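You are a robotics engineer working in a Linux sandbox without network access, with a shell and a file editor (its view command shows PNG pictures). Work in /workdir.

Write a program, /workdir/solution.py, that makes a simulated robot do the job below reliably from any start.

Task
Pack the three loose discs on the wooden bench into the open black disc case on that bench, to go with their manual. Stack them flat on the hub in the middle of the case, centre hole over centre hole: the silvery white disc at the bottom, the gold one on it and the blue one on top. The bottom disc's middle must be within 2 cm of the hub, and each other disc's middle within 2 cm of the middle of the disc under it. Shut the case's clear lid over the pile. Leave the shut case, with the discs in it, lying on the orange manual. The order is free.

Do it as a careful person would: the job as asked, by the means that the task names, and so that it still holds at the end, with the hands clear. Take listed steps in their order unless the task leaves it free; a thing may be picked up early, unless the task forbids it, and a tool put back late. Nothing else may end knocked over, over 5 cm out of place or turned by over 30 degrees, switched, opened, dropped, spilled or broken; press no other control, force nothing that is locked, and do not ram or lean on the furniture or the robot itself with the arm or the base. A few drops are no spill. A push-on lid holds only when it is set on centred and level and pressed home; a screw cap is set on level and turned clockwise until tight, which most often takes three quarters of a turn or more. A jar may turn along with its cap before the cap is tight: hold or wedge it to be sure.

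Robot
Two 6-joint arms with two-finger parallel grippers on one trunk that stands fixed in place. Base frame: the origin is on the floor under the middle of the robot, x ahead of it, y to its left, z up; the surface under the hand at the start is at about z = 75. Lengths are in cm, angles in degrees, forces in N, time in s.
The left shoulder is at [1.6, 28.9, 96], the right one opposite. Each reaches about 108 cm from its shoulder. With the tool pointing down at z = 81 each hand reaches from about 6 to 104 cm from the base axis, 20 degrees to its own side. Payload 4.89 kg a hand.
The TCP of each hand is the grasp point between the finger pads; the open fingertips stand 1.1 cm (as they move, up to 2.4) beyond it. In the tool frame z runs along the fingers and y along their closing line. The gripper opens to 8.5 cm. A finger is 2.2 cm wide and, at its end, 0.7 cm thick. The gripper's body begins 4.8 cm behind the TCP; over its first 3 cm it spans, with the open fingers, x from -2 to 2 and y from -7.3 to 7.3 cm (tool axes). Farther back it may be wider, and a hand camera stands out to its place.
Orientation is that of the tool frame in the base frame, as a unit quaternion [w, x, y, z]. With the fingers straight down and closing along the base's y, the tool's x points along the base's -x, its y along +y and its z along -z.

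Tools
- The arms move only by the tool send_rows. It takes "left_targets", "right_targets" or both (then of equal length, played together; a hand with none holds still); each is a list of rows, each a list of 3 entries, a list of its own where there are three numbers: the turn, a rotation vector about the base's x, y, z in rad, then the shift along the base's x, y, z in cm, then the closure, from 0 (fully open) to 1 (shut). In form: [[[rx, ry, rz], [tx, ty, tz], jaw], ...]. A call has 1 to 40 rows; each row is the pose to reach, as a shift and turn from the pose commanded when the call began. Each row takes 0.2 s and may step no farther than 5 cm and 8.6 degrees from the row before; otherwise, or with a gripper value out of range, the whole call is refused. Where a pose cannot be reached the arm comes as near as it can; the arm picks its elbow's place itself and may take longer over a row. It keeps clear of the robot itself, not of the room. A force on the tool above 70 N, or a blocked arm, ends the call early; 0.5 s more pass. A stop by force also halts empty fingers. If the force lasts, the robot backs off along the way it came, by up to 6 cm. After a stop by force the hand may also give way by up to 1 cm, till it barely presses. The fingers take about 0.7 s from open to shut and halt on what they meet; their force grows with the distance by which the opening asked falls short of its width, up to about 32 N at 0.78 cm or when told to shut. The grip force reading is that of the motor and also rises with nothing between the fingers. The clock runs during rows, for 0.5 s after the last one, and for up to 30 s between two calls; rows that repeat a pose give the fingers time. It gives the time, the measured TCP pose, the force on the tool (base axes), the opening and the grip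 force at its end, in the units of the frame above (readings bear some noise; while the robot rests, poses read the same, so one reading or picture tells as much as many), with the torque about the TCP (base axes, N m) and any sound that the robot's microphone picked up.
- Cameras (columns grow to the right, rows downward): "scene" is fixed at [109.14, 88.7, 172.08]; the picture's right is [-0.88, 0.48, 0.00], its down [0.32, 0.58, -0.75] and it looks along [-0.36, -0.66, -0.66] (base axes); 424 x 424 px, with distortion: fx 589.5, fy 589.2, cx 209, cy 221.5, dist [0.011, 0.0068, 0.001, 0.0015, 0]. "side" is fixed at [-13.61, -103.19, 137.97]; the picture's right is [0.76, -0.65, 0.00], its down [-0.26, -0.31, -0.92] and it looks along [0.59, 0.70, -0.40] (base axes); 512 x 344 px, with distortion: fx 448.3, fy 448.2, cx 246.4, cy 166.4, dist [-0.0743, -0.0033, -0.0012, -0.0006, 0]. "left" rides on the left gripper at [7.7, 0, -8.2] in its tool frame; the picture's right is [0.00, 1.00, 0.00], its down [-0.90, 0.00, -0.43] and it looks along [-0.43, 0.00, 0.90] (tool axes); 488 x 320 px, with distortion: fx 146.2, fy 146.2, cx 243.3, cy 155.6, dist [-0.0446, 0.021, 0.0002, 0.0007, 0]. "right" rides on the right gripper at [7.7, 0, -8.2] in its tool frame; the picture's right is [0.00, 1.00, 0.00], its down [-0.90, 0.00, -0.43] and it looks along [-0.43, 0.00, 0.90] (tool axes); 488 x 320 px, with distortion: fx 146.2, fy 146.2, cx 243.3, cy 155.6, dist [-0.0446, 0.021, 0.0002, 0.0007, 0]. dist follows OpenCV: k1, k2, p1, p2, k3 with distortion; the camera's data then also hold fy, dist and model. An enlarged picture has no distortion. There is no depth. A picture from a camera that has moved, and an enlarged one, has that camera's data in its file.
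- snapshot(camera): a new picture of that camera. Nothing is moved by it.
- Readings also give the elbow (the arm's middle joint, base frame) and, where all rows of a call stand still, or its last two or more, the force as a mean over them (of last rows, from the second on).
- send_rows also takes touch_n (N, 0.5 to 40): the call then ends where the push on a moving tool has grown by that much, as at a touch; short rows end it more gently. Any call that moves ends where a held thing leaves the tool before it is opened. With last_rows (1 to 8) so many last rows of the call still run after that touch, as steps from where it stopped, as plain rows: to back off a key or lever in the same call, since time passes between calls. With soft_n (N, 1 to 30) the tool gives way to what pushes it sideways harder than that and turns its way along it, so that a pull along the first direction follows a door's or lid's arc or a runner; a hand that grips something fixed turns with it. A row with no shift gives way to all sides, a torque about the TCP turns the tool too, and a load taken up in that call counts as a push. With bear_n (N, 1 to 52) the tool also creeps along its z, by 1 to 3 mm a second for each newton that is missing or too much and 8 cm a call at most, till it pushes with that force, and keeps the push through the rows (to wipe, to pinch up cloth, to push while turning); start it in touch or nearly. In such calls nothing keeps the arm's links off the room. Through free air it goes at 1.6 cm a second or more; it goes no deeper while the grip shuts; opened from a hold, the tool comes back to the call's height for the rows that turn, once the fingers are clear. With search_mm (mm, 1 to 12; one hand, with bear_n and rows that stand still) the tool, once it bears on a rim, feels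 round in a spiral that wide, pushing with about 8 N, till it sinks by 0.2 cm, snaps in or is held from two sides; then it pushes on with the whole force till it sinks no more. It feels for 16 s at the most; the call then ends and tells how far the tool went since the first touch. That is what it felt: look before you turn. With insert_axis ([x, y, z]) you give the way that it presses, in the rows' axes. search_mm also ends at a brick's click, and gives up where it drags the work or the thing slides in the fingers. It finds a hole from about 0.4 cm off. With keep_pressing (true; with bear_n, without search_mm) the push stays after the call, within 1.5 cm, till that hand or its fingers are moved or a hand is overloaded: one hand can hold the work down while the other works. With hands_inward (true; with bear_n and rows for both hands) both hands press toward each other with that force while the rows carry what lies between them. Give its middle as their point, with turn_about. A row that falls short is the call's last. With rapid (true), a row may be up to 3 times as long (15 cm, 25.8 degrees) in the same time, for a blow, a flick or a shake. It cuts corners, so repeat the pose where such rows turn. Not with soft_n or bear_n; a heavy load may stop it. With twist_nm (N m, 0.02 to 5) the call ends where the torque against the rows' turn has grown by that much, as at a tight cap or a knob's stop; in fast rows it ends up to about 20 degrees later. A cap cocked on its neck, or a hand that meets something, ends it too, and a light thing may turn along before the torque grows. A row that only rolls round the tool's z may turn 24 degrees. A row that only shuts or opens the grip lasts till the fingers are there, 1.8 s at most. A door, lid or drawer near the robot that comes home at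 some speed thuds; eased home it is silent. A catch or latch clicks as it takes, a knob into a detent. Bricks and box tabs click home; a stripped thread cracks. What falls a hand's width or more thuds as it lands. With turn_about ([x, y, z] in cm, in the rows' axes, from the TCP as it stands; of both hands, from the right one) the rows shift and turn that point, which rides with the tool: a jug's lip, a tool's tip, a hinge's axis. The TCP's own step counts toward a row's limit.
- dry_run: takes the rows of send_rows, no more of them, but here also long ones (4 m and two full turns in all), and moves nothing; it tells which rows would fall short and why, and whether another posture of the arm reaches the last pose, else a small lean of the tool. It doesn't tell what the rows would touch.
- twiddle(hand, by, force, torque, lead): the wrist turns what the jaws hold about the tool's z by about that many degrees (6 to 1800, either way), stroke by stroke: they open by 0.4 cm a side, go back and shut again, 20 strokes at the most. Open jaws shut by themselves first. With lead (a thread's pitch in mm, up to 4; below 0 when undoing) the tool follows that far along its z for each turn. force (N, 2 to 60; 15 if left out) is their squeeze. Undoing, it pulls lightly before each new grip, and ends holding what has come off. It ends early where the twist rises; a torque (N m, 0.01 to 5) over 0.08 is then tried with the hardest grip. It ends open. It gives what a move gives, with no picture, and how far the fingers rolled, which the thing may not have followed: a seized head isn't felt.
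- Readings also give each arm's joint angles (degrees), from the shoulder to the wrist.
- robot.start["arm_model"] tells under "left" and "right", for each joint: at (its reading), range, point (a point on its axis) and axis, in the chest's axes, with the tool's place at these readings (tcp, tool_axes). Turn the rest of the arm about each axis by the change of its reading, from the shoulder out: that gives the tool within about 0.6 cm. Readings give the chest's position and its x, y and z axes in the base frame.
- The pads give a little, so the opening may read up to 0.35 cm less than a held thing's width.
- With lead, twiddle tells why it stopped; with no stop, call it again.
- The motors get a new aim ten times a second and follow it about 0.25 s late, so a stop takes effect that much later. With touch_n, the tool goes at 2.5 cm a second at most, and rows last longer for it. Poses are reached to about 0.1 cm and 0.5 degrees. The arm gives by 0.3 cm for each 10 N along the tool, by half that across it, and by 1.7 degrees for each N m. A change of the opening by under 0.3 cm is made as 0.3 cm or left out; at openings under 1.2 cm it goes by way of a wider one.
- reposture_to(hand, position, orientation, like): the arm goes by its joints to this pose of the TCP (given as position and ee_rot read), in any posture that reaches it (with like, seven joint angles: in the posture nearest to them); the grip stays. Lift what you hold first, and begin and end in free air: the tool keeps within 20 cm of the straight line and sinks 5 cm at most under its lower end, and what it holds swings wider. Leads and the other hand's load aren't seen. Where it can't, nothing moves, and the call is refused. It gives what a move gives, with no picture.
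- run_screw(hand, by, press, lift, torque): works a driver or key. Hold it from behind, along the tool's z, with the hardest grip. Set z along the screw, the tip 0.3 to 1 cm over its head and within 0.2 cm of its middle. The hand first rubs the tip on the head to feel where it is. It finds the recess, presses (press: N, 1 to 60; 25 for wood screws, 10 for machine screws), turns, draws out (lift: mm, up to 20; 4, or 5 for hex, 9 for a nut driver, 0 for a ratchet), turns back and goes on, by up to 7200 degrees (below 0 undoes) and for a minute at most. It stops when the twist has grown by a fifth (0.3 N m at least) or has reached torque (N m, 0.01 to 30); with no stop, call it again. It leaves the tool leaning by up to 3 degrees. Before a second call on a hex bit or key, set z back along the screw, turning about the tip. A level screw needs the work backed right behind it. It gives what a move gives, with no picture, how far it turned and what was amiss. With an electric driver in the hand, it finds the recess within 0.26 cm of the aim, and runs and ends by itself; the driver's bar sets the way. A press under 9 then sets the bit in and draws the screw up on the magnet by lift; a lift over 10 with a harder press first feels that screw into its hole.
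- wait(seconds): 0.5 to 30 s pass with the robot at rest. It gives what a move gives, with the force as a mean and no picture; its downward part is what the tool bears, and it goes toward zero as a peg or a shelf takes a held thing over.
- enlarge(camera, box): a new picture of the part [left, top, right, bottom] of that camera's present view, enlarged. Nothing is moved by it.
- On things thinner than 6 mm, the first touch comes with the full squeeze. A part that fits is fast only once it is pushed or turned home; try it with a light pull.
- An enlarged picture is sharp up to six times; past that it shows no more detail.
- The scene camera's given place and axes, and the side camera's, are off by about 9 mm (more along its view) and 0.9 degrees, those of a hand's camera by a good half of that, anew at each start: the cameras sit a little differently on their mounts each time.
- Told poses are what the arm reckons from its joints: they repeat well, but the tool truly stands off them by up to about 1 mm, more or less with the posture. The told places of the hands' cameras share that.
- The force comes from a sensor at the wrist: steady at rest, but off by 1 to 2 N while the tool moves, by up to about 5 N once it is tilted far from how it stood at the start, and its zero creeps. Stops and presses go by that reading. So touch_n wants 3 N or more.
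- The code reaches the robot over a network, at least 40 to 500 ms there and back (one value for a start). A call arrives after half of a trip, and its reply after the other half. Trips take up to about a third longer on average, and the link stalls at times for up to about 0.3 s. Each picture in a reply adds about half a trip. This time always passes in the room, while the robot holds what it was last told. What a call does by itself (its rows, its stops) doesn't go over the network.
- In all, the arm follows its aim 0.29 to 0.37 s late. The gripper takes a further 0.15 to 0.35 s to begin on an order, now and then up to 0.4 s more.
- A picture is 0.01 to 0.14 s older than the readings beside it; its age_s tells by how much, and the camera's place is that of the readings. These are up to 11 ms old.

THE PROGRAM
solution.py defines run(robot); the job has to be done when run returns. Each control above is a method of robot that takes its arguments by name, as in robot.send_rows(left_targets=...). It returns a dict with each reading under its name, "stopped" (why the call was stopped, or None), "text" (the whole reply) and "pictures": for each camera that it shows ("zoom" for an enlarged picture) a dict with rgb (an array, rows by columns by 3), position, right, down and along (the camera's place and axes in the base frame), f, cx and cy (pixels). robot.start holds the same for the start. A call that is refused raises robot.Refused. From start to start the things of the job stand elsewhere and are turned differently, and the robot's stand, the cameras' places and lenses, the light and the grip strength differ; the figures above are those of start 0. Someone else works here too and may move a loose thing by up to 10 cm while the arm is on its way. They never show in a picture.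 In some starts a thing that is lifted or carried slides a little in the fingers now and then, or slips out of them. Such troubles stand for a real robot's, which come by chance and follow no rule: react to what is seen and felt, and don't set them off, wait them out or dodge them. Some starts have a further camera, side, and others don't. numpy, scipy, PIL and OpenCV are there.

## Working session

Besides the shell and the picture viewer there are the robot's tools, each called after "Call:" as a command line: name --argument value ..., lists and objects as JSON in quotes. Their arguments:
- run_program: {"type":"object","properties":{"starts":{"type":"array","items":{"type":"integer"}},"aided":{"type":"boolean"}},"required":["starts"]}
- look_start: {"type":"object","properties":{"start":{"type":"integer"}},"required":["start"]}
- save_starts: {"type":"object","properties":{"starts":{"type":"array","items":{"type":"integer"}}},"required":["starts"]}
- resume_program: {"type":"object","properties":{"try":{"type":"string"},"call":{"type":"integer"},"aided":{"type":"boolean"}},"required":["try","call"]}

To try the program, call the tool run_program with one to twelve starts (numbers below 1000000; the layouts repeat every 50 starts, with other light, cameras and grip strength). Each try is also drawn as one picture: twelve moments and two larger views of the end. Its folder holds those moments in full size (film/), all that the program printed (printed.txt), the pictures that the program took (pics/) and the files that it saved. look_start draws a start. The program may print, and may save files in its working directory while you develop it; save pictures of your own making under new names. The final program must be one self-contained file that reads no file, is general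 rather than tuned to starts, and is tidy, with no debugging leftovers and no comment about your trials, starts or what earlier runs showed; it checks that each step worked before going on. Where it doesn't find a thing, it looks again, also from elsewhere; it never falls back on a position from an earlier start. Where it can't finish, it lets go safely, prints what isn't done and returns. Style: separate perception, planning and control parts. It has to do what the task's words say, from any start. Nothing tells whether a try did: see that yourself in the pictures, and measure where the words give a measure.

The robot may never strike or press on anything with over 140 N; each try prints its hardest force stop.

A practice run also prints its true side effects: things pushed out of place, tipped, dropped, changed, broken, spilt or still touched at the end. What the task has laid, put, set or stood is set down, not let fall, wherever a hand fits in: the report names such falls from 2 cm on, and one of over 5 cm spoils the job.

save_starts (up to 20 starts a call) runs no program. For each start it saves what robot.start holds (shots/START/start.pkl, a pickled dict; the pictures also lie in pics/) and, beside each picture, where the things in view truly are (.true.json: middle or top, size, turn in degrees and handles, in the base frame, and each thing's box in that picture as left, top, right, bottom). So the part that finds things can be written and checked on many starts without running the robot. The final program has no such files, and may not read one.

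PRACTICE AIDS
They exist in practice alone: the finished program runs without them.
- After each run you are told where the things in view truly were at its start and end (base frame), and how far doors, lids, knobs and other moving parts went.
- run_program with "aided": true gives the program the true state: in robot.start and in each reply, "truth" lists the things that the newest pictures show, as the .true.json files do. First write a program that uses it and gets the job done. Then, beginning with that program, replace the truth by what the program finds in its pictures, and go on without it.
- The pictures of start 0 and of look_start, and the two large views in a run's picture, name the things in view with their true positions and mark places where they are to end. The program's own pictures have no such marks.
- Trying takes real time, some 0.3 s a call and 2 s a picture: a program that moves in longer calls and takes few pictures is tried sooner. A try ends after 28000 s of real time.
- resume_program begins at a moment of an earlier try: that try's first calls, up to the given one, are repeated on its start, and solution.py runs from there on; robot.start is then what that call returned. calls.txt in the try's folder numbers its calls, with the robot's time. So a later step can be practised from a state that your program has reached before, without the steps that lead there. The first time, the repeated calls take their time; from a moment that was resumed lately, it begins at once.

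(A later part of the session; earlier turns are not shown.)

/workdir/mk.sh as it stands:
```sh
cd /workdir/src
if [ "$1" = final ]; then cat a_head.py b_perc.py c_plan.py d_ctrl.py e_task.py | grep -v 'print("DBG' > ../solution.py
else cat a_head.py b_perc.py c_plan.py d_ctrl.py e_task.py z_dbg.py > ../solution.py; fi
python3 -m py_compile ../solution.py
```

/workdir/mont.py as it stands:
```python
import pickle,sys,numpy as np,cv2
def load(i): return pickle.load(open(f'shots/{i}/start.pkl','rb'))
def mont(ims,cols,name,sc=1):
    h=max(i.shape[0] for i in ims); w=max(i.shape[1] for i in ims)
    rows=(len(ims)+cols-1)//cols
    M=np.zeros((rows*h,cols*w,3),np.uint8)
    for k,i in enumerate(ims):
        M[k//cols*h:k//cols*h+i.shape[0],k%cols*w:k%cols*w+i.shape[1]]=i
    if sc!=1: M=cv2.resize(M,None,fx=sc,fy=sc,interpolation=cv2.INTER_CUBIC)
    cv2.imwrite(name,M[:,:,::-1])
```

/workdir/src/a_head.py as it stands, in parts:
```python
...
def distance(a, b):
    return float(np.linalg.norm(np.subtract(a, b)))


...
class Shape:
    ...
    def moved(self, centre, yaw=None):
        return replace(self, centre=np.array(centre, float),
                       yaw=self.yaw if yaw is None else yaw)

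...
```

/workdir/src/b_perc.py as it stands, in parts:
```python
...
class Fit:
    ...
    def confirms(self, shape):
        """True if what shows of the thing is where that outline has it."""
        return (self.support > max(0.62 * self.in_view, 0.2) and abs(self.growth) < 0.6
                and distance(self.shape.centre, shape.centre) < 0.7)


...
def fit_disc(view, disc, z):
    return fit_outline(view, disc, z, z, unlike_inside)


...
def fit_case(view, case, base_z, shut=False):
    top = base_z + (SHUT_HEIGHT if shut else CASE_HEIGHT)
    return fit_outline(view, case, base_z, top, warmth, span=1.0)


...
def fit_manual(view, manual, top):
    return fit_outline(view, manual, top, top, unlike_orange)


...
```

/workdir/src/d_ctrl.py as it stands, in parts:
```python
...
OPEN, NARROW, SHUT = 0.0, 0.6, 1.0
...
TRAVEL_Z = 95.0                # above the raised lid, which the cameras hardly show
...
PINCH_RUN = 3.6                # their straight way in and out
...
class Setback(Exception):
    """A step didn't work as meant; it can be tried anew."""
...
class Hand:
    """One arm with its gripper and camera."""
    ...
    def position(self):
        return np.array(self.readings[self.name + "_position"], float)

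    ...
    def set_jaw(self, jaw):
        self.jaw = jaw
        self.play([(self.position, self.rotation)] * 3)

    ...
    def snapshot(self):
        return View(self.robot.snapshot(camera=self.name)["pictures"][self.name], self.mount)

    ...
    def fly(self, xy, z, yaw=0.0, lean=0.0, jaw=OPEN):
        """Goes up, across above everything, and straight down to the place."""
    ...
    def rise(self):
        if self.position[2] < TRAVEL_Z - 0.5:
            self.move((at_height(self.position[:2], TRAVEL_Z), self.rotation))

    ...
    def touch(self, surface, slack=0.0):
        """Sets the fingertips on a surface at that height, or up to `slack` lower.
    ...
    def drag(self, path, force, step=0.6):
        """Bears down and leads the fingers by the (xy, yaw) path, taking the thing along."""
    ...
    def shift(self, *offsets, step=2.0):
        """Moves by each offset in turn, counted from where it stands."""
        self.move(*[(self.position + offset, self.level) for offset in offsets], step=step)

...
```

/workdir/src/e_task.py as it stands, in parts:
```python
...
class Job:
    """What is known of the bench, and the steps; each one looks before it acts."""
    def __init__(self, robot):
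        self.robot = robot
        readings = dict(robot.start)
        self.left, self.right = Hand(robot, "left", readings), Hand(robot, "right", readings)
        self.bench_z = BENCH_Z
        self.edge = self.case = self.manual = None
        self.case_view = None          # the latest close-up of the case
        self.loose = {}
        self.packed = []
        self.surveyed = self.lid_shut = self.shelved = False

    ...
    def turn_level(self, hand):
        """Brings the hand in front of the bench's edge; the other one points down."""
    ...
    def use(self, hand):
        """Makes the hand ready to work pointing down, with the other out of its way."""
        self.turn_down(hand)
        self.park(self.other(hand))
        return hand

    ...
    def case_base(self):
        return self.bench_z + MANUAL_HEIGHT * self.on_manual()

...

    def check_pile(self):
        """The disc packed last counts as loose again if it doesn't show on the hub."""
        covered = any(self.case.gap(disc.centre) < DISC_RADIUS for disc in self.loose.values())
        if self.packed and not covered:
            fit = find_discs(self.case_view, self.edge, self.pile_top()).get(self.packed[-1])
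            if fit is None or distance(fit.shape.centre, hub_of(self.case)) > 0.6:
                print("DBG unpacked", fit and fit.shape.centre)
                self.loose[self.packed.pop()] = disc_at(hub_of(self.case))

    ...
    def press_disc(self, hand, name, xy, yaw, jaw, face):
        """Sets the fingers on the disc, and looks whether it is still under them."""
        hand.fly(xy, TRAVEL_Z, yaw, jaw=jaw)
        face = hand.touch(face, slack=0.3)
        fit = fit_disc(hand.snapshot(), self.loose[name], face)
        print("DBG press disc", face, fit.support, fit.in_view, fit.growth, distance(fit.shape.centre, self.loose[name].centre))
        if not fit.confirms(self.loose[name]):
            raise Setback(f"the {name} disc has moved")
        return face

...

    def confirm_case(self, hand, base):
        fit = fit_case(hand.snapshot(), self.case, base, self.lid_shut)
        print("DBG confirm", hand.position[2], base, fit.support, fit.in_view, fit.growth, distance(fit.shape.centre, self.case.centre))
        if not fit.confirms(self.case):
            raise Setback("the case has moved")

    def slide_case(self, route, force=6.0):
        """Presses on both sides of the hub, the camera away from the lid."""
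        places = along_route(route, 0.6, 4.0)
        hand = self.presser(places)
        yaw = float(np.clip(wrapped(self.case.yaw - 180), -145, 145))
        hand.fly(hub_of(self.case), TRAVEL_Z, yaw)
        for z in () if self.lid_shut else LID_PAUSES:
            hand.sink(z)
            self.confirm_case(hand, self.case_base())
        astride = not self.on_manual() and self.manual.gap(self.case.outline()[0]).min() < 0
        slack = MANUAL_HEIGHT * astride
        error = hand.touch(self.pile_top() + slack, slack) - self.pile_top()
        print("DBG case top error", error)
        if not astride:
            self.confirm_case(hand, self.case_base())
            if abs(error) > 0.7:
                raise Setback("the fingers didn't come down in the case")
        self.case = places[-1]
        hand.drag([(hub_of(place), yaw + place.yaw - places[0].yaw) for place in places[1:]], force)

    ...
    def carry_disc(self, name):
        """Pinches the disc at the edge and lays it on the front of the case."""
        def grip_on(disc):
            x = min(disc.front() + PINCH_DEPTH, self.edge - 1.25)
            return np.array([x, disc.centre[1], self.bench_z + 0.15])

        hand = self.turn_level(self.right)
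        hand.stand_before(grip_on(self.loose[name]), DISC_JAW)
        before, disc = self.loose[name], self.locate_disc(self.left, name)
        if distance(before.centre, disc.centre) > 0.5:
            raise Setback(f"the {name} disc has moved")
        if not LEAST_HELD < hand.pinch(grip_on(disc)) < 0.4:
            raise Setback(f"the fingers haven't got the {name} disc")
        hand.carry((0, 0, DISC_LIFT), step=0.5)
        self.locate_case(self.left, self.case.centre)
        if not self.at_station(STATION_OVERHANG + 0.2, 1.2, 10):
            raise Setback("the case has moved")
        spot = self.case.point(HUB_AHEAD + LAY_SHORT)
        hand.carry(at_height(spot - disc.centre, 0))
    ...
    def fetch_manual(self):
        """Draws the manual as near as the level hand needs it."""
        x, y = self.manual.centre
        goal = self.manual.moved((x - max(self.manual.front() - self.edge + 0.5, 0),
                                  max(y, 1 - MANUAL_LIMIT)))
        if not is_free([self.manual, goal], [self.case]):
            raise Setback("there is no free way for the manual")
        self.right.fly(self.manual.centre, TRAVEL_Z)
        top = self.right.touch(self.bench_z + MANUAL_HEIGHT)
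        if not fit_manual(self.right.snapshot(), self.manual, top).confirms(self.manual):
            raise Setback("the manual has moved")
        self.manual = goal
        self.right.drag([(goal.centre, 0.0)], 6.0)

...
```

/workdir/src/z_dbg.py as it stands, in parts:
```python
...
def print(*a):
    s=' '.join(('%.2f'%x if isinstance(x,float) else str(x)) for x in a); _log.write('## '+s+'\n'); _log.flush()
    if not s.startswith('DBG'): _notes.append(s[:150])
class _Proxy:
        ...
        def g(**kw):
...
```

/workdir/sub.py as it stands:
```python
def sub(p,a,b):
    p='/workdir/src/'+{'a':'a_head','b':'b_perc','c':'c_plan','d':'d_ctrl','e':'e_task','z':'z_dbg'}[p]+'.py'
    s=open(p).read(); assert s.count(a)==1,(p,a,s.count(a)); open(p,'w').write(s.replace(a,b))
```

Call:
run_program --starts '[110,111,113,114,115,116,117,118]' --aided true

```text
start 110: the program ran to its end; ended at 467 s after 250 calls; force stops 0; side effects: none; picture: runs/016_start110/film.png
truly, at the start (base frame, cm): blank silver disc middle [70.0, 4.5, 75.1], turned -130.0 degrees; silver disc case top [69.9, -15.3, 75.4], turned -11.0 degrees; blank gold disc middle [71.9, 24.6, 75.1], turned -57.0 degrees; library disc middle [67.2, 49.1, 75.1], turned -144.0 degrees; silver disc case lid middle [62.5, -13.2, 82.6], turned to 100.0 degrees (shut 0.0, open 120.0); silver disc case middle [69.4, -15.2, 75.4], turned -16.0 degrees; manual middle [60.7, -45.0, 75.8], turned -90.0 degrees; rechargeable battery middle [86.0, -32.5, 75.7], turned -85.0 degrees; tape volume knob middle [83.5, 18.3, 77.9], turned to 135.0 degrees (shut 0.0, open 270.0); top c piano key middle [89.2, -22.3, 78.0], turned to -0.0 degrees (shut 0.0, open 4.0); tape stop key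 middle [86.3, 19.3, 80.2], slid to -0.0 (shut 0.0, open 0.4); high b piano key middle [88.8, -20.2, 78.0], turned to -0.0 degrees (shut 0.0, open 4.0); high a piano key middle [88.2, -17.9, 78.0], turned to -0.0 degrees (shut 0.0, open 4.0); tape play key middle [86.3, 23.5, 80.2], slid to -0.0 (shut 0.0, open 0.4); high g piano key middle [88.2, -15.7, 78.0], turned to -0.0 degrees (shut 0.0, open 4.0)
truly, at the end (base frame, cm): blank silver disc middle [59.9, -45.0, 77.1], turned -131.0 degrees; silver disc case top [59.9, -45.0, 77.0], turned -175.0 degrees; blank gold disc middle [60.0, -45.0, 77.2], turned -60.0 degrees; library disc middle [60.0, -45.0, 77.3], turned -149.0 degrees; silver disc case lid middle [59.7, -45.0, 77.5], turned to -0.0 degrees (shut 0.0, open 120.0); silver disc case middle [60.4, -45.0, 77.0], turned -180.0 degrees; manual middle [60.7, -45.0, 75.8], turned -90.0 degrees; rechargeable battery middle [86.0, -32.5, 75.7], turned -85.0 degrees; battery charger middle [89.8, -41.0, 76.4], turned -90.0 degrees; trinket dish middle [90.0, -52.0, 76.2], turned -90.0 degrees; tape volume knob middle [83.5, 18.3, 77.9], turned to 135.0 degrees (shut 0.0, open 270.0); rechargeable battery middle [90.0, -32.5, 75.7], turned -97.0 degrees; tape stop key middle [86.3, 19.3, 80.2], slid to -0.0 (shut 0.0, open 0.4); metronome arm middle [99.0, -52.5, 88.5], turned to 0.0 degrees (shut 0.0, open 35.0); tape play key middle [86.3, 23.5, 80.2], slid to -0.0 (shut 0.0, open 0.4); top c piano key middle [89.2, -22.3, 78.0], turned to -0.0 degrees (shut 0.0, open 4.0)
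truly, parts that move: silver disc case lid turns from 0 (shut) to 120 (open) degrees: 100 at the start, -0 to 100.3 on the way, -0 at the end; tape volume knob turns from 0 (shut) to 270 (open) degrees: 135 at the start, 135 to 135 on the way, 135 at the end; top c piano key turns from 0 (shut) to 4 (open) degrees: -0 at the start, -0 to -0 on the way, -0 at the end; tape stop key slides from 0 (shut) to 4 (open) mm: -0 at the start, -0 to -0 on the way, -0 at the end; high b piano key turns from 0 (shut) to 4 (open) degrees: -0 at the start, -0 to -0 on the way, -0 at the end; high a piano key turns from 0 (shut) to 4 (open) degrees: -0 at the start, -0 to -0 on the way, -0 at the end; tape play key slides from 0 (shut) to 4 (open) mm: -0 at the start, -0 to -0 on the way, -0 at the end; high g piano key turns from 0 (shut) to 4 (open) degrees: -0 at the start, -0 to -0 on the way, -0 at the end
The discs are in the shut case, which lies on the manual. real 490

start 111: the program ran to its end; ended at 415 s after 231 calls; force stops 0; side effects: none; picture: runs/016_start111/film.png
truly, at the start (base frame, cm): blank silver disc middle [73.6, 4.4, 75.1], turned -63.0 degrees; silver disc case top [64.4, -12.5, 75.4], turned 173.0 degrees; blank gold disc middle [72.1, 21.6, 75.1], turned 12.0 degrees; library disc middle [63.5, 46.4, 75.1], turned -145.0 degrees; silver disc case lid middle [72.0, -14.0, 82.6], turned to 100.0 degrees (shut 0.0, open 120.0); silver disc case middle [64.9, -12.6, 75.4], turned 168.0 degrees; manual middle [60.7, -50.0, 75.8], turned -90.0 degrees; rechargeable battery middle [86.0, -37.5, 75.7], turned -85.0 degrees; top c piano key middle [89.2, -27.3, 78.0], turned to -0.0 degrees (shut 0.0, open 4.0); high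 b piano key middle [88.8, -25.2, 78.0], turned to -0.0 degrees (shut 0.0, open 4.0); high a piano key middle [88.2, -22.9, 78.0], turned to -0.0 degrees (shut 0.0, open 4.0); tape play key middle [86.3, 18.5, 80.2], slid to -0.0 (shut 0.0, open 0.4); tape stop key middle [86.3, 14.3, 80.2], slid to -0.0 (shut 0.0, open 0.4); tape rewind key middle [86.3, 22.7, 80.2], slid to -0.0 (shut 0.0, open 0.4); tape volume knob middle [83.5, 13.3, 77.9], turned to 135.0 degrees (shut 0.0, open 270.0); high g piano key middle [88.2, -20.7, 78.0], turned to -0.0 degrees (shut 0.0, open 4.0)
truly, at the end (base frame, cm): blank silver disc middle [60.0, -49.9, 77.1], turned -61.0 degrees; silver disc case top [60.0, -49.9, 77.0], turned -175.0 degrees; blank gold disc middle [60.0, -50.0, 77.2], turned 11.0 degrees; library disc middle [60.1, -49.9, 77.3], turned -144.0 degrees; silver disc case lid middle [59.7, -49.9, 77.5], turned to -0.0 degrees (shut 0.0, open 120.0); silver disc case middle [60.5, -49.9, 77.0], turned -180.0 degrees; manual middle [60.7, -50.0, 75.8], turned -90.0 degrees; rechargeable battery middle [86.0, -37.5, 75.7], turned -85.0 degrees; battery charger middle [89.8, -46.0, 76.4], turned -90.0 degrees; tape volume knob middle [83.5, 13.3, 77.9], turned to 135.0 degrees (shut 0.0, open 270.0); trinket dish middle [90.0, -57.0, 76.2], turned -90.0 degrees; rechargeable battery middle [90.0, -37.5, 75.7], turned -97.0 degrees; tape stop key middle [86.3, 14.3, 80.2], slid to -0.0 (shut 0.0, open 0.4); tape play key middle [86.3, 18.5, 80.2], slid to -0.0 (shut 0.0, open 0.4); metronome arm middle [99.0, -57.5, 88.5], turned to 0.0 degrees (shut 0.0, open 35.0); tape rewind key middle [86.3, 22.7, 80.2], slid to -0.0 (shut 0.0, open 0.4)
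truly, parts that move: silver disc case lid turns from 0 (shut) to 120 (open) degrees: 100 at the start, -0 to 100.2 on the way, -0 at the end; top c piano key turns from 0 (shut) to 4 (open) degrees: -0 at the start, -0 to -0 on the way, -0 at the end; high b piano key turns from 0 (shut) to 4 (open) degrees: -0 at the start, -0 to -0 on the way, -0 at the end; high a piano key turns from 0 (shut) to 4 (open) degrees: -0 at the start, -0 to -0 on the way, -0 at the end; tape play key slides from 0 (shut) to 4 (open) mm: -0 at the start, -0 to -0 on the way, -0 at the end; tape stop key slides from 0 (shut) to 4 (open) mm: -0 at the start, -0 to -0 on the way, -0 at the end; tape rewind key slides from 0 (shut) to 4 (open) mm: -0 at the start, -0 to -0 on the way, -0 at the end; tape volume knob turns from 0 (shut) to 270 (open) degrees: 135 at the start, 135 to 135 on the way, 135 at the end
The discs are in the shut case, which lies on the manual. real 435

start 113: the program ran to its end; ended at 529 s after 228 calls; force stops 0; side effects: none; picture: runs/016_start113/film.png
truly, at the start (base frame, cm): blank silver disc middle [73.0, 12.5, 75.1], turned -177.0 degrees; silver disc case top [72.9, -8.4, 75.4], turned 117.0 degrees; blank gold disc middle [75.9, 25.3, 75.1], turned 93.0 degrees; library disc middle [74.2, 47.2, 75.1], turned 97.0 degrees; silver disc case lid middle [75.8, -15.6, 82.6], turned to 100.0 degrees (shut 0.0, open 120.0); silver disc case middle [73.1, -8.9, 75.4], turned 112.0 degrees; manual middle [60.7, -45.0, 75.8], turned -90.0 degrees; tape play key middle [86.3, 23.5, 80.2], slid to -0.0 (shut 0.0, open 0.4); tape stop key middle [86.3, 19.3, 80.2], slid to -0.0 (shut 0.0, open 0.4); tape rewind key middle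 [86.3, 27.7, 80.2], slid to -0.0 (shut 0.0, open 0.4); tape volume knob middle [83.5, 18.3, 77.9], turned to 135.0 degrees (shut 0.0, open 270.0); main fader middle [86.7, 37.8, 80.2], slid to 0.0 (shut 0.0, open 6.0); tape player lid middle [93.8, 23.5, 80.1], turned to -0.0 degrees (shut 0.0, open 90.0); low c piano key middle [88.8, 8.4, 78.0], turned to -0.0 degrees (shut 0.0, open 4.0); rechargeable battery middle [86.0, -32.5, 75.7], turned -85.0 degrees; tape fader middle [86.7, 43.0, 80.2], slid to 0.0 (shut 0.0, open 6.0)
truly, at the end (base frame, cm): blank silver disc middle [60.1, -45.0, 77.1], turned -161.0 degrees; silver disc case top [60.0, -45.0, 77.0], turned -175.0 degrees; blank gold disc middle [60.1, -45.0, 77.2], turned 92.0 degrees; library disc middle [60.2, -45.0, 77.3], turned 100.0 degrees; silver disc case lid middle [59.8, -45.0, 77.5], turned to -0.0 degrees (shut 0.0, open 120.0); silver disc case middle [60.5, -45.0, 77.0], turned 180.0 degrees; manual middle [60.7, -45.0, 75.8], turned -90.0 degrees; front contact spring middle [88.9, -38.5, 77.3], slid to -0.0 (shut 0.0, open 0.4); rechargeable battery middle [86.0, -32.5, 75.7], turned -85.0 degrees; battery charger middle [89.8, -41.0, 76.4], turned -90.0 degrees; tape volume knob middle [83.5, 18.3, 77.9], turned to 135.0 degrees (shut 0.0, open 270.0); trinket dish middle [90.0, -52.0, 76.2], turned -90.0 degrees; rear contact spring middle [91.6, -38.5, 77.3], slid to -0.0 (shut 0.0, open 0.4); rechargeable battery middle [90.0, -32.5, 75.7], turned -97.0 degrees; tape stop key middle [86.3, 19.3, 80.2], slid to -0.0 (shut 0.0, open 0.4); metronome arm middle [99.0, -52.5, 88.5], turned to 0.0 degrees (shut 0.0, open 35.0)
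truly, parts that move: silver disc case lid turns from 0 (shut) to 120 (open) degrees: 100 at the start, -0 to 100.3 on the way, -0 at the end; tape play key slides from 0 (shut) to 4 (open) mm: -0 at the start, -0 to -0 on the way, -0 at the end; tape stop key slides from 0 (shut) to 4 (open) mm: -0 at the start, -0 to -0 on the way, -0 at the end; tape rewind key slides from 0 (shut) to 4 (open) mm: -0 at the start, -0 to -0 on the way, -0 at the end; tape volume knob turns from 0 (shut) to 270 (open) degrees: 135 at the start, 135 to 135 on the way, 135 at the end; main fader slides from 0 (shut) to 60 (open) mm: 0 at the start, 0 to 0 on the way, 0 at the end; tape player lid turns from 0 (shut) to 90 (open) degrees: -0 at the start, -0 to -0 on the way, -0 at the end; low c piano key turns from 0 (shut) to 4 (open) degrees: -0 at the start, -0 to -0 on the way, -0 at the end
The discs are in the shut case, which lies on the manual. real 540

start 114: the program ran to its end; ended at 489 s after 235 calls; force stops 0; side effects: none; picture: runs/016_start114/film.png
truly, at the start (base frame, cm): blank silver disc middle [68.7, -1.4, 75.1], turned -162.0 degrees; silver disc case top [62.4, -30.0, 75.4], turned -34.0 degrees; blank gold disc middle [61.9, 18.8, 75.1], turned 131.0 degrees; library disc middle [69.8, 34.7, 75.1], turned 1.0 degrees; silver disc case lid middle [56.4, -25.2, 82.6], turned to 100.0 degrees (shut 0.0, open 120.0); silver disc case middle [62.0, -29.7, 75.4], turned -39.0 degrees; manual middle [55.7, -50.0, 75.8], turned -90.0 degrees; metronome arm middle [94.0, -57.5, 88.5], turned to 0.0 degrees (shut 0.0, open 35.0); rechargeable battery middle [81.0, -37.5, 75.7], turned -85.0 degrees; battery charger middle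 [84.7, -46.0, 76.4], turned -90.0 degrees; rechargeable battery middle [85.0, -37.5, 75.7], turned -97.0 degrees; trinket dish middle [85.0, -57.0, 76.2], turned -90.0 degrees; top c piano key middle [84.2, -27.3, 78.0], turned to -0.0 degrees (shut 0.0, open 4.0); high b piano key middle [83.8, -25.2, 78.0], turned to -0.0 degrees (shut 0.0, open 4.0); high a piano key middle [83.2, -22.9, 78.0], turned to -0.0 degrees (shut 0.0, open 4.0); high a sharp piano key middle [86.6, -24.0, 78.6], turned to -0.0 degrees (shut 0.0, open 4.0)
truly, at the end (base frame, cm): blank silver disc middle [55.0, -50.0, 77.1], turned -164.0 degrees; silver disc case top [55.0, -50.0, 77.0], turned -175.0 degrees; blank gold disc middle [55.0, -50.0, 77.2], turned 127.0 degrees; library disc middle [55.1, -50.1, 77.3], turned 1.0 degrees; silver disc case lid middle [54.7, -50.0, 77.5], turned to -0.0 degrees (shut 0.0, open 120.0); silver disc case middle [55.5, -50.0, 77.0], turned 180.0 degrees; manual middle [55.7, -50.0, 75.8], turned -90.0 degrees; rechargeable battery middle [81.0, -37.5, 75.7], turned -85.0 degrees; battery charger middle [84.7, -46.0, 76.4], turned -90.0 degrees; tape volume knob middle [78.5, 13.3, 77.9], turned to 135.0 degrees (shut 0.0, open 270.0); trinket dish middle [85.0, -57.0, 76.2], turned -90.0 degrees; rechargeable battery middle [85.0, -37.5, 75.7], turned -97.0 degrees; tape stop key middle [81.3, 14.3, 80.2], slid to -0.0 (shut 0.0, open 0.4); tape play key middle [81.3, 18.5, 80.2], slid to -0.0 (shut 0.0, open 0.4); metronome arm middle [94.0, -57.5, 88.5], turned to 0.0 degrees (shut 0.0, open 35.0); tape rewind key middle [81.3, 22.7, 80.2], slid to -0.0 (shut 0.0, open 0.4)
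truly, parts that move: silver disc case lid turns from 0 (shut) to 120 (open) degrees: 100 at the start, -0 to 100.5 on the way, -0 at the end; metronome arm turns from 0 (shut) to 35 (open) degrees: 0 at the start, 0 to 0 on the way, 0 at the end; top c piano key turns from 0 (shut) to 4 (open) degrees: -0 at the start, -0 to -0 on the way, -0 at the end; high b piano key turns from 0 (shut) to 4 (open) degrees: -0 at the start, -0 to -0 on the way, -0 at the end; high a piano key turns from 0 (shut) to 4 (open) degrees: -0 at the start, -0 to -0 on the way, -0 at the end; high a sharp piano key turns from 0 (shut) to 4 (open) degrees: -0 at the start, -0 to -0 on the way, -0 at the end; tape rewind key slides from 0 (shut) to 4 (open) mm: -0 at the start, -0 to -0 on the way, -0 at the end; tape play key slides from 0 (shut) to 4 (open) mm: -0 at the start, -0 to -0 on the way, -0 at the end
The discs are in the shut case, which lies on the manual. real 512

start 115: the program ran to its end; ended at 574 s after 255 calls; force stops 0; side effects: none; picture: runs/016_start115/film.png
truly, at the start (base frame, cm): blank silver disc middle [64.6, -4.6, 75.1], turned -157.0 degrees; silver disc case top [70.0, -30.7, 75.4], turned 30.0 degrees; blank gold disc middle [67.3, 12.6, 75.1], turned -99.0 degrees; library disc middle [69.1, 36.7, 75.1], turned -123.0 degrees; silver disc case lid middle [63.1, -34.0, 82.6], turned to 100.0 degrees (shut 0.0, open 120.0); silver disc case middle [69.6, -30.9, 75.4], turned 25.0 degrees; manual middle [60.7, -50.0, 75.8], turned -90.0 degrees; tape volume knob middle [83.5, 13.3, 77.9], turned to 135.0 degrees (shut 0.0, open 270.0); tape stop key middle [86.3, 14.3, 80.2], slid to -0.0 (shut 0.0, open 0.4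); tape play key middle [86.3, 18.5, 80.2], slid to -0.0 (shut 0.0, open 0.4); tape rewind key middle [86.3, 22.7, 80.2], slid to -0.0 (shut 0.0, open 0.4); low d piano key middle [88.2, 1.1, 78.0], turned to -0.0 degrees (shut 0.0, open 4.0); low c piano key middle [88.8, 3.4, 78.0], turned to -0.0 degrees (shut 0.0, open 4.0); low e piano key middle [88.8, -1.3, 78.0], turned to -0.0 degrees (shut 0.0, open 4.0); low f piano key middle [88.8, -3.2, 78.0], turned to -0.0 degrees (shut 0.0, open 4.0); low g piano key middle [88.2, -5.5, 78.0], turned to -0.0 degrees (shut 0.0, open 4.0)
truly, at the end (base frame, cm): blank silver disc middle [59.9, -50.0, 77.1], turned -151.0 degrees; silver disc case top [59.9, -50.0, 77.0], turned -175.0 degrees; blank gold disc middle [59.9, -50.0, 77.2], turned -94.0 degrees; library disc middle [59.7, -50.1, 77.3], turned -117.0 degrees; silver disc case lid middle [59.6, -50.0, 77.5], turned to -0.0 degrees (shut 0.0, open 120.0); silver disc case middle [60.4, -50.0, 77.0], turned -180.0 degrees; manual middle [60.7, -50.0, 75.8], turned -90.0 degrees; rechargeable battery middle [86.0, -37.5, 75.7], turned -85.0 degrees; battery charger middle [89.7, -46.0, 76.4], turned -90.0 degrees; tape volume knob middle [83.5, 13.3, 77.9], turned to 135.0 degrees (shut 0.0, open 270.0); trinket dish middle [90.0, -57.0, 76.2], turned -90.0 degrees; rechargeable battery middle [90.0, -37.5, 75.7], turned -97.0 degrees; tape stop key middle [86.3, 14.3, 80.2], slid to -0.0 (shut 0.0, open 0.4); tape play key middle [86.3, 18.5, 80.2], slid to -0.0 (shut 0.0, open 0.4); metronome arm middle [99.0, -57.5, 88.5], turned to 0.0 degrees (shut 0.0, open 35.0); tape rewind key middle [86.3, 22.7, 80.2], slid to -0.0 (shut 0.0, open 0.4)
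truly, parts that move: silver disc case lid turns from 0 (shut) to 120 (open) degrees: 100 at the start, -0 to 100.3 on the way, -0 at the end; tape volume knob turns from 0 (shut) to 270 (open) degrees: 135 at the start, 135 to 135 on the way, 135 at the end; tape stop key slides from 0 (shut) to 4 (open) mm: -0 at the start, -0 to -0 on the way, -0 at the end; tape play key slides from 0 (shut) to 4 (open) mm: -0 at the start, -0 to -0 on the way, -0 at the end; tape rewind key slides from 0 (shut) to 4 (open) mm: -0 at the start, -0 to -0 on the way, -0 at the end; low d piano key turns from 0 (shut) to 4 (open) degrees: -0 at the start, -0 to -0 on the way, -0 at the end; low c piano key turns from 0 (shut) to 4 (open) degrees: -0 at the start, -0 to -0 on the way, -0 at the end; low e piano key turns from 0 (shut) to 4 (open) degrees: -0 at the start, -0 to -0 on the way, -0 at the end
The discs are in the shut case, which lies on the manual. real 567

start 116: the program ran to its end; ended at 471 s after 237 calls; force stops 0; side effects: none; picture: runs/016_start116/film.png
truly, at the start (base frame, cm): blank silver disc middle [75.6, 10.8, 75.1], turned 8.0 degrees; silver disc case top [75.4, -19.4, 75.4], turned -162.0 degrees; blank gold disc middle [72.4, 25.7, 75.1], turned 103.0 degrees; library disc middle [72.1, 42.2, 75.1], turned 110.0 degrees; silver disc case lid middle [82.9, -17.7, 82.6], turned to 100.0 degrees (shut 0.0, open 120.0); silver disc case middle [75.9, -19.3, 75.4], turned -167.0 degrees; manual middle [65.7, -40.0, 75.8], turned -90.0 degrees; tape volume knob middle [88.5, 23.3, 77.9], turned to 135.0 degrees (shut 0.0, open 270.0); tape stop key middle [91.3, 24.3, 80.2], slid to -0.0 (shut 0.0, open 0.4); tape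 play key middle [91.3, 28.5, 80.2], slid to -0.0 (shut 0.0, open 0.4); tape rewind key middle [91.3, 32.7, 80.2], slid to -0.0 (shut 0.0, open 0.4); low c piano key middle [93.8, 13.4, 78.0], turned to -0.0 degrees (shut 0.0, open 4.0); low d piano key middle [93.2, 11.1, 78.0], turned to -0.0 degrees (shut 0.0, open 4.0); main fader middle [91.7, 42.8, 80.2], slid to 0.0 (shut 0.0, open 6.0); tape player lid middle [98.8, 28.5, 80.1], turned to -0.0 degrees (shut 0.0, open 90.0); low e piano key middle [93.8, 8.7, 78.0], turned to -0.0 degrees (shut 0.0, open 4.0)
truly, at the end (base frame, cm): blank silver disc middle [65.2, -40.0, 77.1], turned 9.0 degrees; silver disc case top [65.2, -40.0, 77.0], turned -175.0 degrees; blank gold disc middle [65.2, -40.0, 77.2], turned 103.0 degrees; library disc middle [65.0, -40.0, 77.3], turned 109.0 degrees; silver disc case lid middle [64.9, -40.0, 77.5], turned to -0.0 degrees (shut 0.0, open 120.0); silver disc case middle [65.7, -40.0, 77.0], turned -180.0 degrees; manual middle [65.7, -40.0, 75.8], turned -90.0 degrees; rechargeable battery middle [91.0, -27.5, 75.7], turned -85.0 degrees; battery charger middle [94.7, -36.0, 76.4], turned -90.0 degrees; trinket dish middle [95.0, -47.0, 76.2], turned -90.0 degrees; tape volume knob middle [88.5, 23.3, 77.9], turned to 135.0 degrees (shut 0.0, open 270.0); rechargeable battery middle [95.0, -27.5, 75.7], turned -97.0 degrees; metronome arm middle [104.0, -47.5, 88.5], turned to 0.0 degrees (shut 0.0, open 35.0); tape stop key middle [91.3, 24.3, 80.2], slid to -0.0 (shut 0.0, open 0.4); low d piano key middle [93.2, 11.1, 78.0], turned to -0.0 degrees (shut 0.0, open 4.0); low c piano key middle [93.8, 13.4, 78.0], turned to -0.0 degrees (shut 0.0, open 4.0)
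truly, parts that move: silver disc case lid turns from 0 (shut) to 120 (open) degrees: 100 at the start, -0 to 100.2 on the way, -0 at the end; tape volume knob turns from 0 (shut) to 270 (open) degrees: 135 at the start, 135 to 135 on the way, 135 at the end; tape stop key slides from 0 (shut) to 4 (open) mm: -0 at the start, -0 to -0 on the way, -0 at the end; tape play key slides from 0 (shut) to 4 (open) mm: -0 at the start, -0 to -0 on the way, -0 at the end; tape rewind key slides from 0 (shut) to 4 (open) mm: -0 at the start, -0 to -0 on the way, -0 at the end; low c piano key turns from 0 (shut) to 4 (open) degrees: -0 at the start, -0 to -0 on the way, -0 at the end; low d piano key turns from 0 (shut) to 4 (open) degrees: -0 at the start, -0 to -0 on the way, -0 at the end; main fader slides from 0 (shut) to 60 (open) mm: 0 at the start, 0 to 0 on the way, 0 at the end
Setback: the gold disc has moved | The discs are in the shut case, which lies on the manual. real 477

start 117: the program ran to its end; ended at 409 s after 220 calls; force stops 0; side effects: none; picture: runs/016_start117/film.png
truly, at the start (base frame, cm): blank silver disc middle [65.0, 12.0, 75.1], turned -90.0 degrees; silver disc case top [69.5, -3.2, 75.4], turned 88.0 degrees; blank gold disc middle [62.9, 28.4, 75.1], turned 154.0 degrees; library disc middle [66.0, 43.8, 75.1], turned -105.0 degrees; silver disc case lid middle [68.5, -10.9, 82.6], turned to 100.0 degrees (shut 0.0, open 120.0); silver disc case middle [69.4, -3.7, 75.4], turned 83.0 degrees; manual middle [60.7, -40.0, 75.8], turned -90.0 degrees; rechargeable battery middle [86.0, -27.5, 75.7], turned -85.0 degrees; top c piano key middle [89.2, -17.3, 78.0], turned to -0.0 degrees (shut 0.0,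 open 4.0); high b piano key middle [88.8, -15.2, 78.0], turned to -0.0 degrees (shut 0.0, open 4.0); high a piano key middle [88.2, -12.9, 78.0], turned to -0.0 degrees (shut 0.0, open 4.0); high g piano key middle [88.2, -10.7, 78.0], turned to -0.0 degrees (shut 0.0, open 4.0); high a sharp piano key middle [91.6, -14.0, 78.6], turned to -0.0 degrees (shut 0.0, open 4.0); high f piano key middle [88.8, -8.4, 78.0], turned to -0.0 degrees (shut 0.0, open 4.0); rechargeable battery middle [90.0, -27.5, 75.7], turned -97.0 degrees; high g sharp piano key middle [91.6, -11.8, 78.6], turned to -0.0 degrees (shut 0.0, open 4.0)
truly, at the end (base frame, cm): blank silver disc middle [60.0, -40.0, 77.1], turned -89.0 degrees; silver disc case top [60.0, -40.0, 77.0], turned -175.0 degrees; blank gold disc middle [60.0, -40.0, 77.2], turned 154.0 degrees; library disc middle [60.1, -40.0, 77.3], turned -104.0 degrees; silver disc case lid middle [59.7, -40.0, 77.5], turned to -0.0 degrees (shut 0.0, open 120.0); silver disc case middle [60.5, -40.0, 77.0], turned 180.0 degrees; manual middle [60.7, -40.0, 75.8], turned -90.0 degrees; rechargeable battery middle [86.0, -27.5, 75.7], turned -85.0 degrees; battery charger middle [89.7, -36.0, 76.4], turned -90.0 degrees; trinket dish middle [90.0, -47.0, 76.2], turned -90.0 degrees; tape volume knob middle [83.5, 23.3, 77.9], turned to 135.0 degrees (shut 0.0, open 270.0); rechargeable battery middle [90.0, -27.5, 75.7], turned -97.0 degrees; metronome arm middle [99.0, -47.5, 88.5], turned to 0.0 degrees (shut 0.0, open 35.0); tape stop key middle [86.3, 24.3, 80.2], slid to -0.0 (shut 0.0, open 0.4); low d piano key middle [88.2, 11.1, 78.0], turned to -0.0 degrees (shut 0.0, open 4.0); top c piano key middle [89.2, -17.3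, 78.0], turned to -0.0 degrees (shut 0.0, open 4.0)
truly, parts that move: silver disc case lid turns from 0 (shut) to 120 (open) degrees: 100 at the start, -0 to 100.2 on the way, -0 at the end; top c piano key turns from 0 (shut) to 4 (open) degrees: -0 at the start, -0 to -0 on the way, -0 at the end; high b piano key turns from 0 (shut) to 4 (open) degrees: -0 at the start, -0 to -0 on the way, -0 at the end; high a piano key turns from 0 (shut) to 4 (open) degrees: -0 at the start, -0 to -0 on the way, -0 at the end; high g piano key turns from 0 (shut) to 4 (open) degrees: -0 at the start, -0 to -0 on the way, -0 at the end; high a sharp piano key turns from 0 (shut) to 4 (open) degrees: -0 at the start, -0 to -0 on the way, -0 at the end; high f piano key turns from 0 (shut) to 4 (open) degrees: -0 at the start, -0 to -0 on the way, -0 at the end; high g sharp piano key turns from 0 (shut) to 4 (open) degrees: -0 at the start, -0 to -0 on the way, -0 at the end
The discs are in the shut case, which lies on the manual. real 429

start 118: the program ran to its end; ended at 419 s after 234 calls; force stops 0; side effects: none; picture: runs/016_start118/film.png
truly, at the start (base frame, cm): blank silver disc middle [68.3, -3.2, 75.1], turned 45.0 degrees; silver disc case top [70.9, -28.9, 75.4], turned -165.0 degrees; blank gold disc middle [62.9, 18.5, 75.1], turned -92.0 degrees; library disc middle [67.9, 36.4, 75.1], turned 68.0 degrees; silver disc case lid middle [78.5, -27.6, 82.6], turned to 100.0 degrees (shut 0.0, open 120.0); silver disc case middle [71.4, -28.8, 75.4], turned -170.0 degrees; manual middle [60.7, -50.0, 75.8], turned -90.0 degrees; rechargeable battery middle [86.0, -37.5, 75.7], turned -85.0 degrees; battery charger middle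 [89.8, -46.0, 76.4], turned -90.0 degrees; rechargeable battery middle [90.0, -37.5, 75.7], turned -97.0 degrees; top c piano key middle [89.2, -27.3, 78.0], turned to -0.0 degrees (shut 0.0, open 4.0); tape volume knob middle [83.5, 13.3, 77.9], turned to 135.0 degrees (shut 0.0, open 270.0); high b piano key middle [88.8, -25.2, 78.0], turned to -0.0 degrees (shut 0.0, open 4.0); high a piano key middle [88.2, -22.9, 78.0], turned to -0.0 degrees (shut 0.0, open 4.0); metronome arm middle [99.0, -57.5, 88.5], turned to 0.0 degrees (shut 0.0, open 35.0); tape stop key middle [86.3, 14.3, 80.2], slid to -0.0 (shut 0.0, open 0.4)
truly, at the end (base frame, cm): blank silver disc middle [60.2, -50.1, 77.1], turned 42.0 degrees; silver disc case top [60.1, -50.1, 77.0], turned -175.0 degrees; blank gold disc middle [60.1, -50.1, 77.2], turned -91.0 degrees; library disc middle [60.2, -50.2, 77.3], turned 68.0 degrees; silver disc case lid middle [59.9, -50.1, 77.5], turned to -0.0 degrees (shut 0.0, open 120.0); silver disc case middle [60.6, -50.1, 77.0], turned 180.0 degrees; manual middle [60.7, -50.0, 75.8], turned -90.0 degrees; rechargeable battery middle [86.0, -37.5, 75.7], turned -85.0 degrees; battery charger middle [89.8, -46.0, 76.4], turned -90.0 degrees; tape volume knob middle [83.5, 13.3, 77.9], turned to 135.0 degrees (shut 0.0, open 270.0); trinket dish middle [90.0, -57.0, 76.2], turned -90.0 degrees; rechargeable battery middle [90.0, -37.5, 75.7], turned -97.0 degrees; tape stop key middle [86.3, 14.3, 80.2], slid to -0.0 (shut 0.0, open 0.4); tape play key middle [86.3, 18.5, 80.2], slid to -0.0 (shut 0.0, open 0.4); metronome arm middle [99.0, -57.5, 88.5], turned to 0.0 degrees (shut 0.0, open 35.0); tape rewind key middle [86.3, 22.7, 80.2], slid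 to -0.0 (shut 0.0, open 0.4)
truly, parts that move: silver disc case lid turns from 0 (shut) to 120 (open) degrees: 100 at the start, -0 to 100.3 on the way, -0 at the end; top c piano key turns from 0 (shut) to 4 (open) degrees: -0 at the start, -0 to -0 on the way, -0 at the end; tape volume knob turns from 0 (shut) to 270 (open) degrees: 135 at the start, 135 to 135 on the way, 135 at the end; high b piano key turns from 0 (shut) to 4 (open) degrees: -0 at the start, -0 to -0 on the way, -0 at the end; high a piano key turns from 0 (shut) to 4 (open) degrees: -0 at the start, -0 to -0 on the way, -0 at the end; metronome arm turns from 0 (shut) to 35 (open) degrees: 0 at the start, 0 to 0 on the way, 0 at the end; tape stop key slides from 0 (shut) to 4 (open) mm: -0 at the start, -0 to -0 on the way, -0 at the end; tape rewind key slides from 0 (shut) to 4 (open) mm: -0 at the start, -0 to -0 on the way, -0 at the end
The discs are in the shut case, which lies on the manual. real 430
```

```bash
cd /workdir; cat > sm.py <<'E'
import sys,glob,re,numpy as np
for f in sorted(glob.glob(f'runs/{sys.argv[1]}*/log.txt')):
    L=open(f).read().split('\n'); g=lambda k:[l[len('## DBG '+k):] for l in L if l.startswith('## DBG '+k)]
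    num=lambda s:[float(x) for x in re.findall(r'-?\d+\.?\d*',s.replace('float64',''))]
    seat=' '.join('%.2f'%num(s)[0] if abs(num(s)[0])<3 else '|' for s in g('seat'))
    conf=[num(s) for s in g('confirm')]; pr=[num(s) for s in g('press disc')]
    cs=[num(s) for s in g('case ') if 'top' not in s]
    cor=[max(abs(np.array(num(s)))) for s in g('disc correction')]
    stops=[l[:70] for l in L if 'STOP' in l]
    print(f.split('/')[1][4:], 'seat',seat,'conf %.2f press %s sup %.2f ev %.1f cor %.1f'%(min(c[2]/c[3] for c in conf),['%.2f'%x for x in sorted(p[1]/p[2] for p in pr)[:2]],min(c[1] for c in cs),min(abs(c[0]) for c in cs),max(cor)),'lid',g('lid'),'over',[np.round(num(s)[:5],1).tolist() for s in g('over manual')],g('unpacked'),stops)
E
python3 sm.py 016
```

```text
start110 seat | -0.00 | 0.00 | 0.04 conf 0.69 press ['0.96', '0.96'] sup 0.77 ev 3.3 cor 0.1 lid [' -0.09 True'] over [[0.1, -0.0, 0.0, -0.0, 0.7]] [] []
start111 seat | -0.08 | -0.06 | 0.05 conf 0.71 press ['0.92', '0.92'] sup 0.77 ev 2.1 cor 0.1 lid [' 0.00 True'] over [[-0.0, 0.0, -0.1, -0.0, 0.7]] [] []
start113 seat | -0.02 | -0.01 | 0.03 conf 0.74 press ['0.92', '0.92'] sup 0.72 ev 2.4 cor 0.7 lid [' -0.03 True'] over [[-0.1, -0.0, -0.1, -0.1, 0.7]] [] []
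start114 seat | -0.00 | -0.01 | 0.03 conf 0.71 press ['0.98', '0.98'] sup 0.71 ev 2.5 cor 0.1 lid [' 0.00 True'] over [[0.1, -0.0, -0.0, -0.1, 0.7]] [] []
start115 seat | 0.02 | 0.02 | -0.13 conf 0.81 press ['0.95', '0.96'] sup 0.75 ev 3.6 cor 0.1 lid [' -0.01 True'] over [[-0.1, -0.1, 0.2, -0.1, 0.7]] [] []
start116 seat | -0.01 | -0.04 | -0.14 conf 0.77 press ['0.45', '0.95'] sup 0.73 ev 2.2 cor 0.1 lid [' -0.13 True'] over [[-0.2, -0.0, 0.0, 0.0, 0.7]] [] []
start117 seat | -0.01 | -0.01 | 0.03 conf 0.80 press ['0.91', '0.92'] sup 0.70 ev 2.5 cor 0.1 lid [' -0.02 True'] over [[0.1, -0.1, -0.0, -0.2, 0.7]] [] []
start118 seat | 0.01 | 0.00 | 0.07 conf 0.86 press ['0.95', '0.97'] sup 0.73 ev 3.7 cor 0.1 lid [' -0.06 True'] over [[0.1, 0.1, -0.0, -0.1, 0.7]] [] []
```

```bash
cd /workdir; grep -h "DBG confirm" runs/016_*/log.txt | awk '{printf "%d:%.2f ", $4,$6/$7}'; echo; python3 - <<'E'
from mont import *
ims=[cv2.resize(load(i)['pictures']['right']['rgb'],(183,120),interpolation=cv2.INTER_AREA) for i in range(40)]
mont(ims,8,'m.png')
E
```

```text
90:0.80 85:0.73 82:0.95 76:0.98 90:0.69 86:0.75 82:0.91 76:1.00 77:0.86 78:0.86 90:0.93 85:0.97 82:0.96 76:1.00 77:0.71 78:0.90 90:0.79 86:0.74 82:0.87 76:0.82 77:0.89 78:0.87 90:0.82 86:0.94 82:0.98 76:0.95 77:0.90 78:0.71 90:0.81 86:0.89 82:0.94 76:0.98 77:0.93 78:0.86 90:0.82 86:0.85 81:0.90 76:0.95 77:0.83 78:0.77 90:0.82 85:0.80 82:0.96 76:0.87 77:0.93 78:0.81 90:0.96 86:0.95 82:1.00 76:1.00 77:0.86 78:0.90 
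```

View /workdir/m.png

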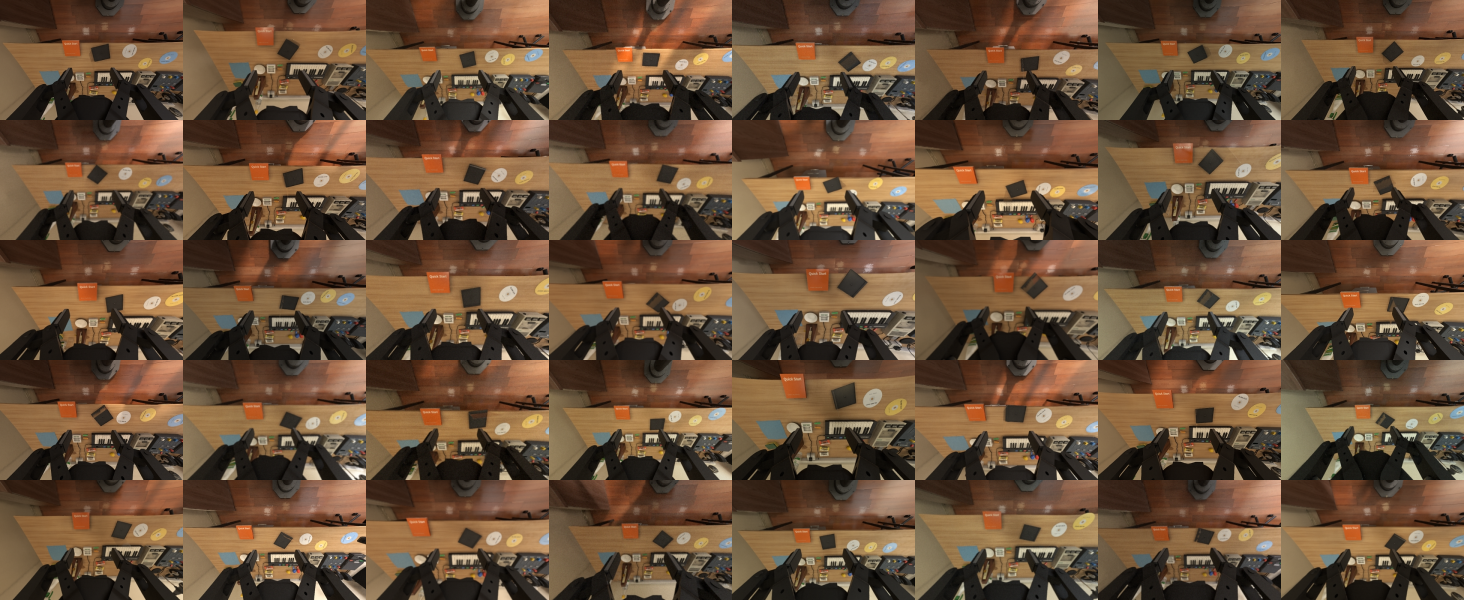

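```bash
cd /workdir; python3 - <<'E'
from sub import sub
sub('e','''        self.case_view = None          # the latest close-up of the case
''','''        self.case_view = None          # the latest close-up of the case
        self.doubted = None            # where a thing last seemed to have moved from
''')
sub('e','''    def check_pile(self):''','''    def confirm(self, what, fit, shape):
        """Stops the step if the thing isn't there, unless a new look has just found it unmoved."""
        unmoved = self.doubted is not None and distance(self.doubted, shape.centre) < 0.3
        print("DBG confirm", what[4], fit.support, fit.in_view, fit.growth, distance(fit.shape.centre, shape.centre))
        if not (fit.confirms(shape) or unmoved):
            self.doubted = shape.centre
            raise Setback(f"{what} seems to have moved")

    def check_pile(self):''')
sub('e','''        fit = fit_disc(hand.snapshot(), self.loose[name], face)
        print("DBG press disc", face, fit.support, fit.in_view, fit.growth, distance(fit.shape.centre, self.loose[name].centre))
        if not fit.confirms(self.loose[name]):
            raise Setback(f"the {name} disc has moved")
        return face''','''        disc = self.loose[name]
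        self.confirm(f"the {name} disc", fit_disc(hand.snapshot(), disc, face), disc)
        return face''')
sub('e','''    def confirm_case(self, hand, base):
        fit = fit_case(hand.snapshot(), self.case, base, self.lid_shut)
        print("DBG confirm", hand.position[2], base, fit.support, fit.in_view, fit.growth, distance(fit.shape.centre, self.case.centre))
        if not fit.confirms(self.case):
            raise Setback("the case has moved")
''','''    def confirm_case(self, hand):
        fit = fit_case(hand.snapshot(), self.case, self.case_base(), self.lid_shut)
        self.confirm("the case", fit, self.case)
''')
s=open('src/e_task.py').read().replace("self.confirm_case(hand, self.case_base())","self.confirm_case(hand)"); open('src/e_task.py','w').write(s)
sub('e','''        if not fit_manual(self.right.snapshot(), self.manual, top).confirms(self.manual):
            raise Setback("the manual has moved")
''','''        self.confirm("the manual", fit_manual(self.right.snapshot(), self.manual, top), self.manual)
''')
E
sed -i "s/conf=\[num(s) for s in g('confirm')\]; pr=\[num(s) for s in g('press disc')\]/conf=[[0,0]+num(s) for s in g('confirm c')]; pr=[[0]+num(s) for s in g('confirm ') if s[0]!='c']/" sm.py
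cat > y_fault.py <<'E'

# ---- fault injection
_F={}
_carry=Hand.carry
def carry(self,offset,step=2.0):
    offset=np.asarray(offset,float); key=self.name
    if abs(offset[1])>10 and _F.get(key):
        left=_F[key].pop(0)
        if left is not None:
            _carry(self,offset*(1-left/abs(offset[1])),step)
            self.set_jaw(0.72 if key=='right' else 0.65); self.shift(-PINCH_RUN*self.level_axis,step=1.8); self.set_jaw(SHUT)
            raise Setback('INJECTED drop')
    _carry(self,offset,step)
Hand.carry=carry
_shelve=Job.shelve
def shelve(self):
    if _F.get('push'):
        d,t=_F.pop('push'); self.turn_level(self.left); h=self.use(self.right); c=self.manual.centre
        h.fly(c,TRAVEL_Z); h.touch(76.6); h.drag([(c+d,t)],6.0); h.rise(); print('INJECTED push')
    _shelve(self)
Job.shelve=shelve
_cc=Job.carry_case
def carry_case(self):
    if _F.get('belief') is not None: self.manual=self.manual.moved(self.manual.centre+_F.pop('belief')); print('INJECTED belief')
    _cc(self)
Job.carry_case=carry_case
_run2=run
def run(robot):
    k=int(robot.start['left_position'][0]*100+.5)
    _F.update(_PLAN[k]); _run2(robot)
E
python3 - <<'E'
from mont import load
print({i:int(load(i)['left_position'][0]*100+.5) for i in (19,20,21,22)})
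E
```

```text
{19: 6077, 20: 6101, 21: 5527, 22: 5390}
```

```bash
cd /workdir; bash mk.sh; cat y_fault.py >> solution.py; cat >> solution.py <<'E'
_PLAN={6077:dict(right=[9.0,None,4.5],left=[10.0]),
       6101:dict(right=[None,7.0,None,12.0],left=[4.0]),
       5527:dict(right=[None,None,2.5],push=(np.array([8.0,3.0]),15)),
       5390:dict(right=[5.5],belief=np.array([0,6.0]),left=[None,7.0])}
E
python3 -m py_compile solution.py
```

```text
(no output)
```

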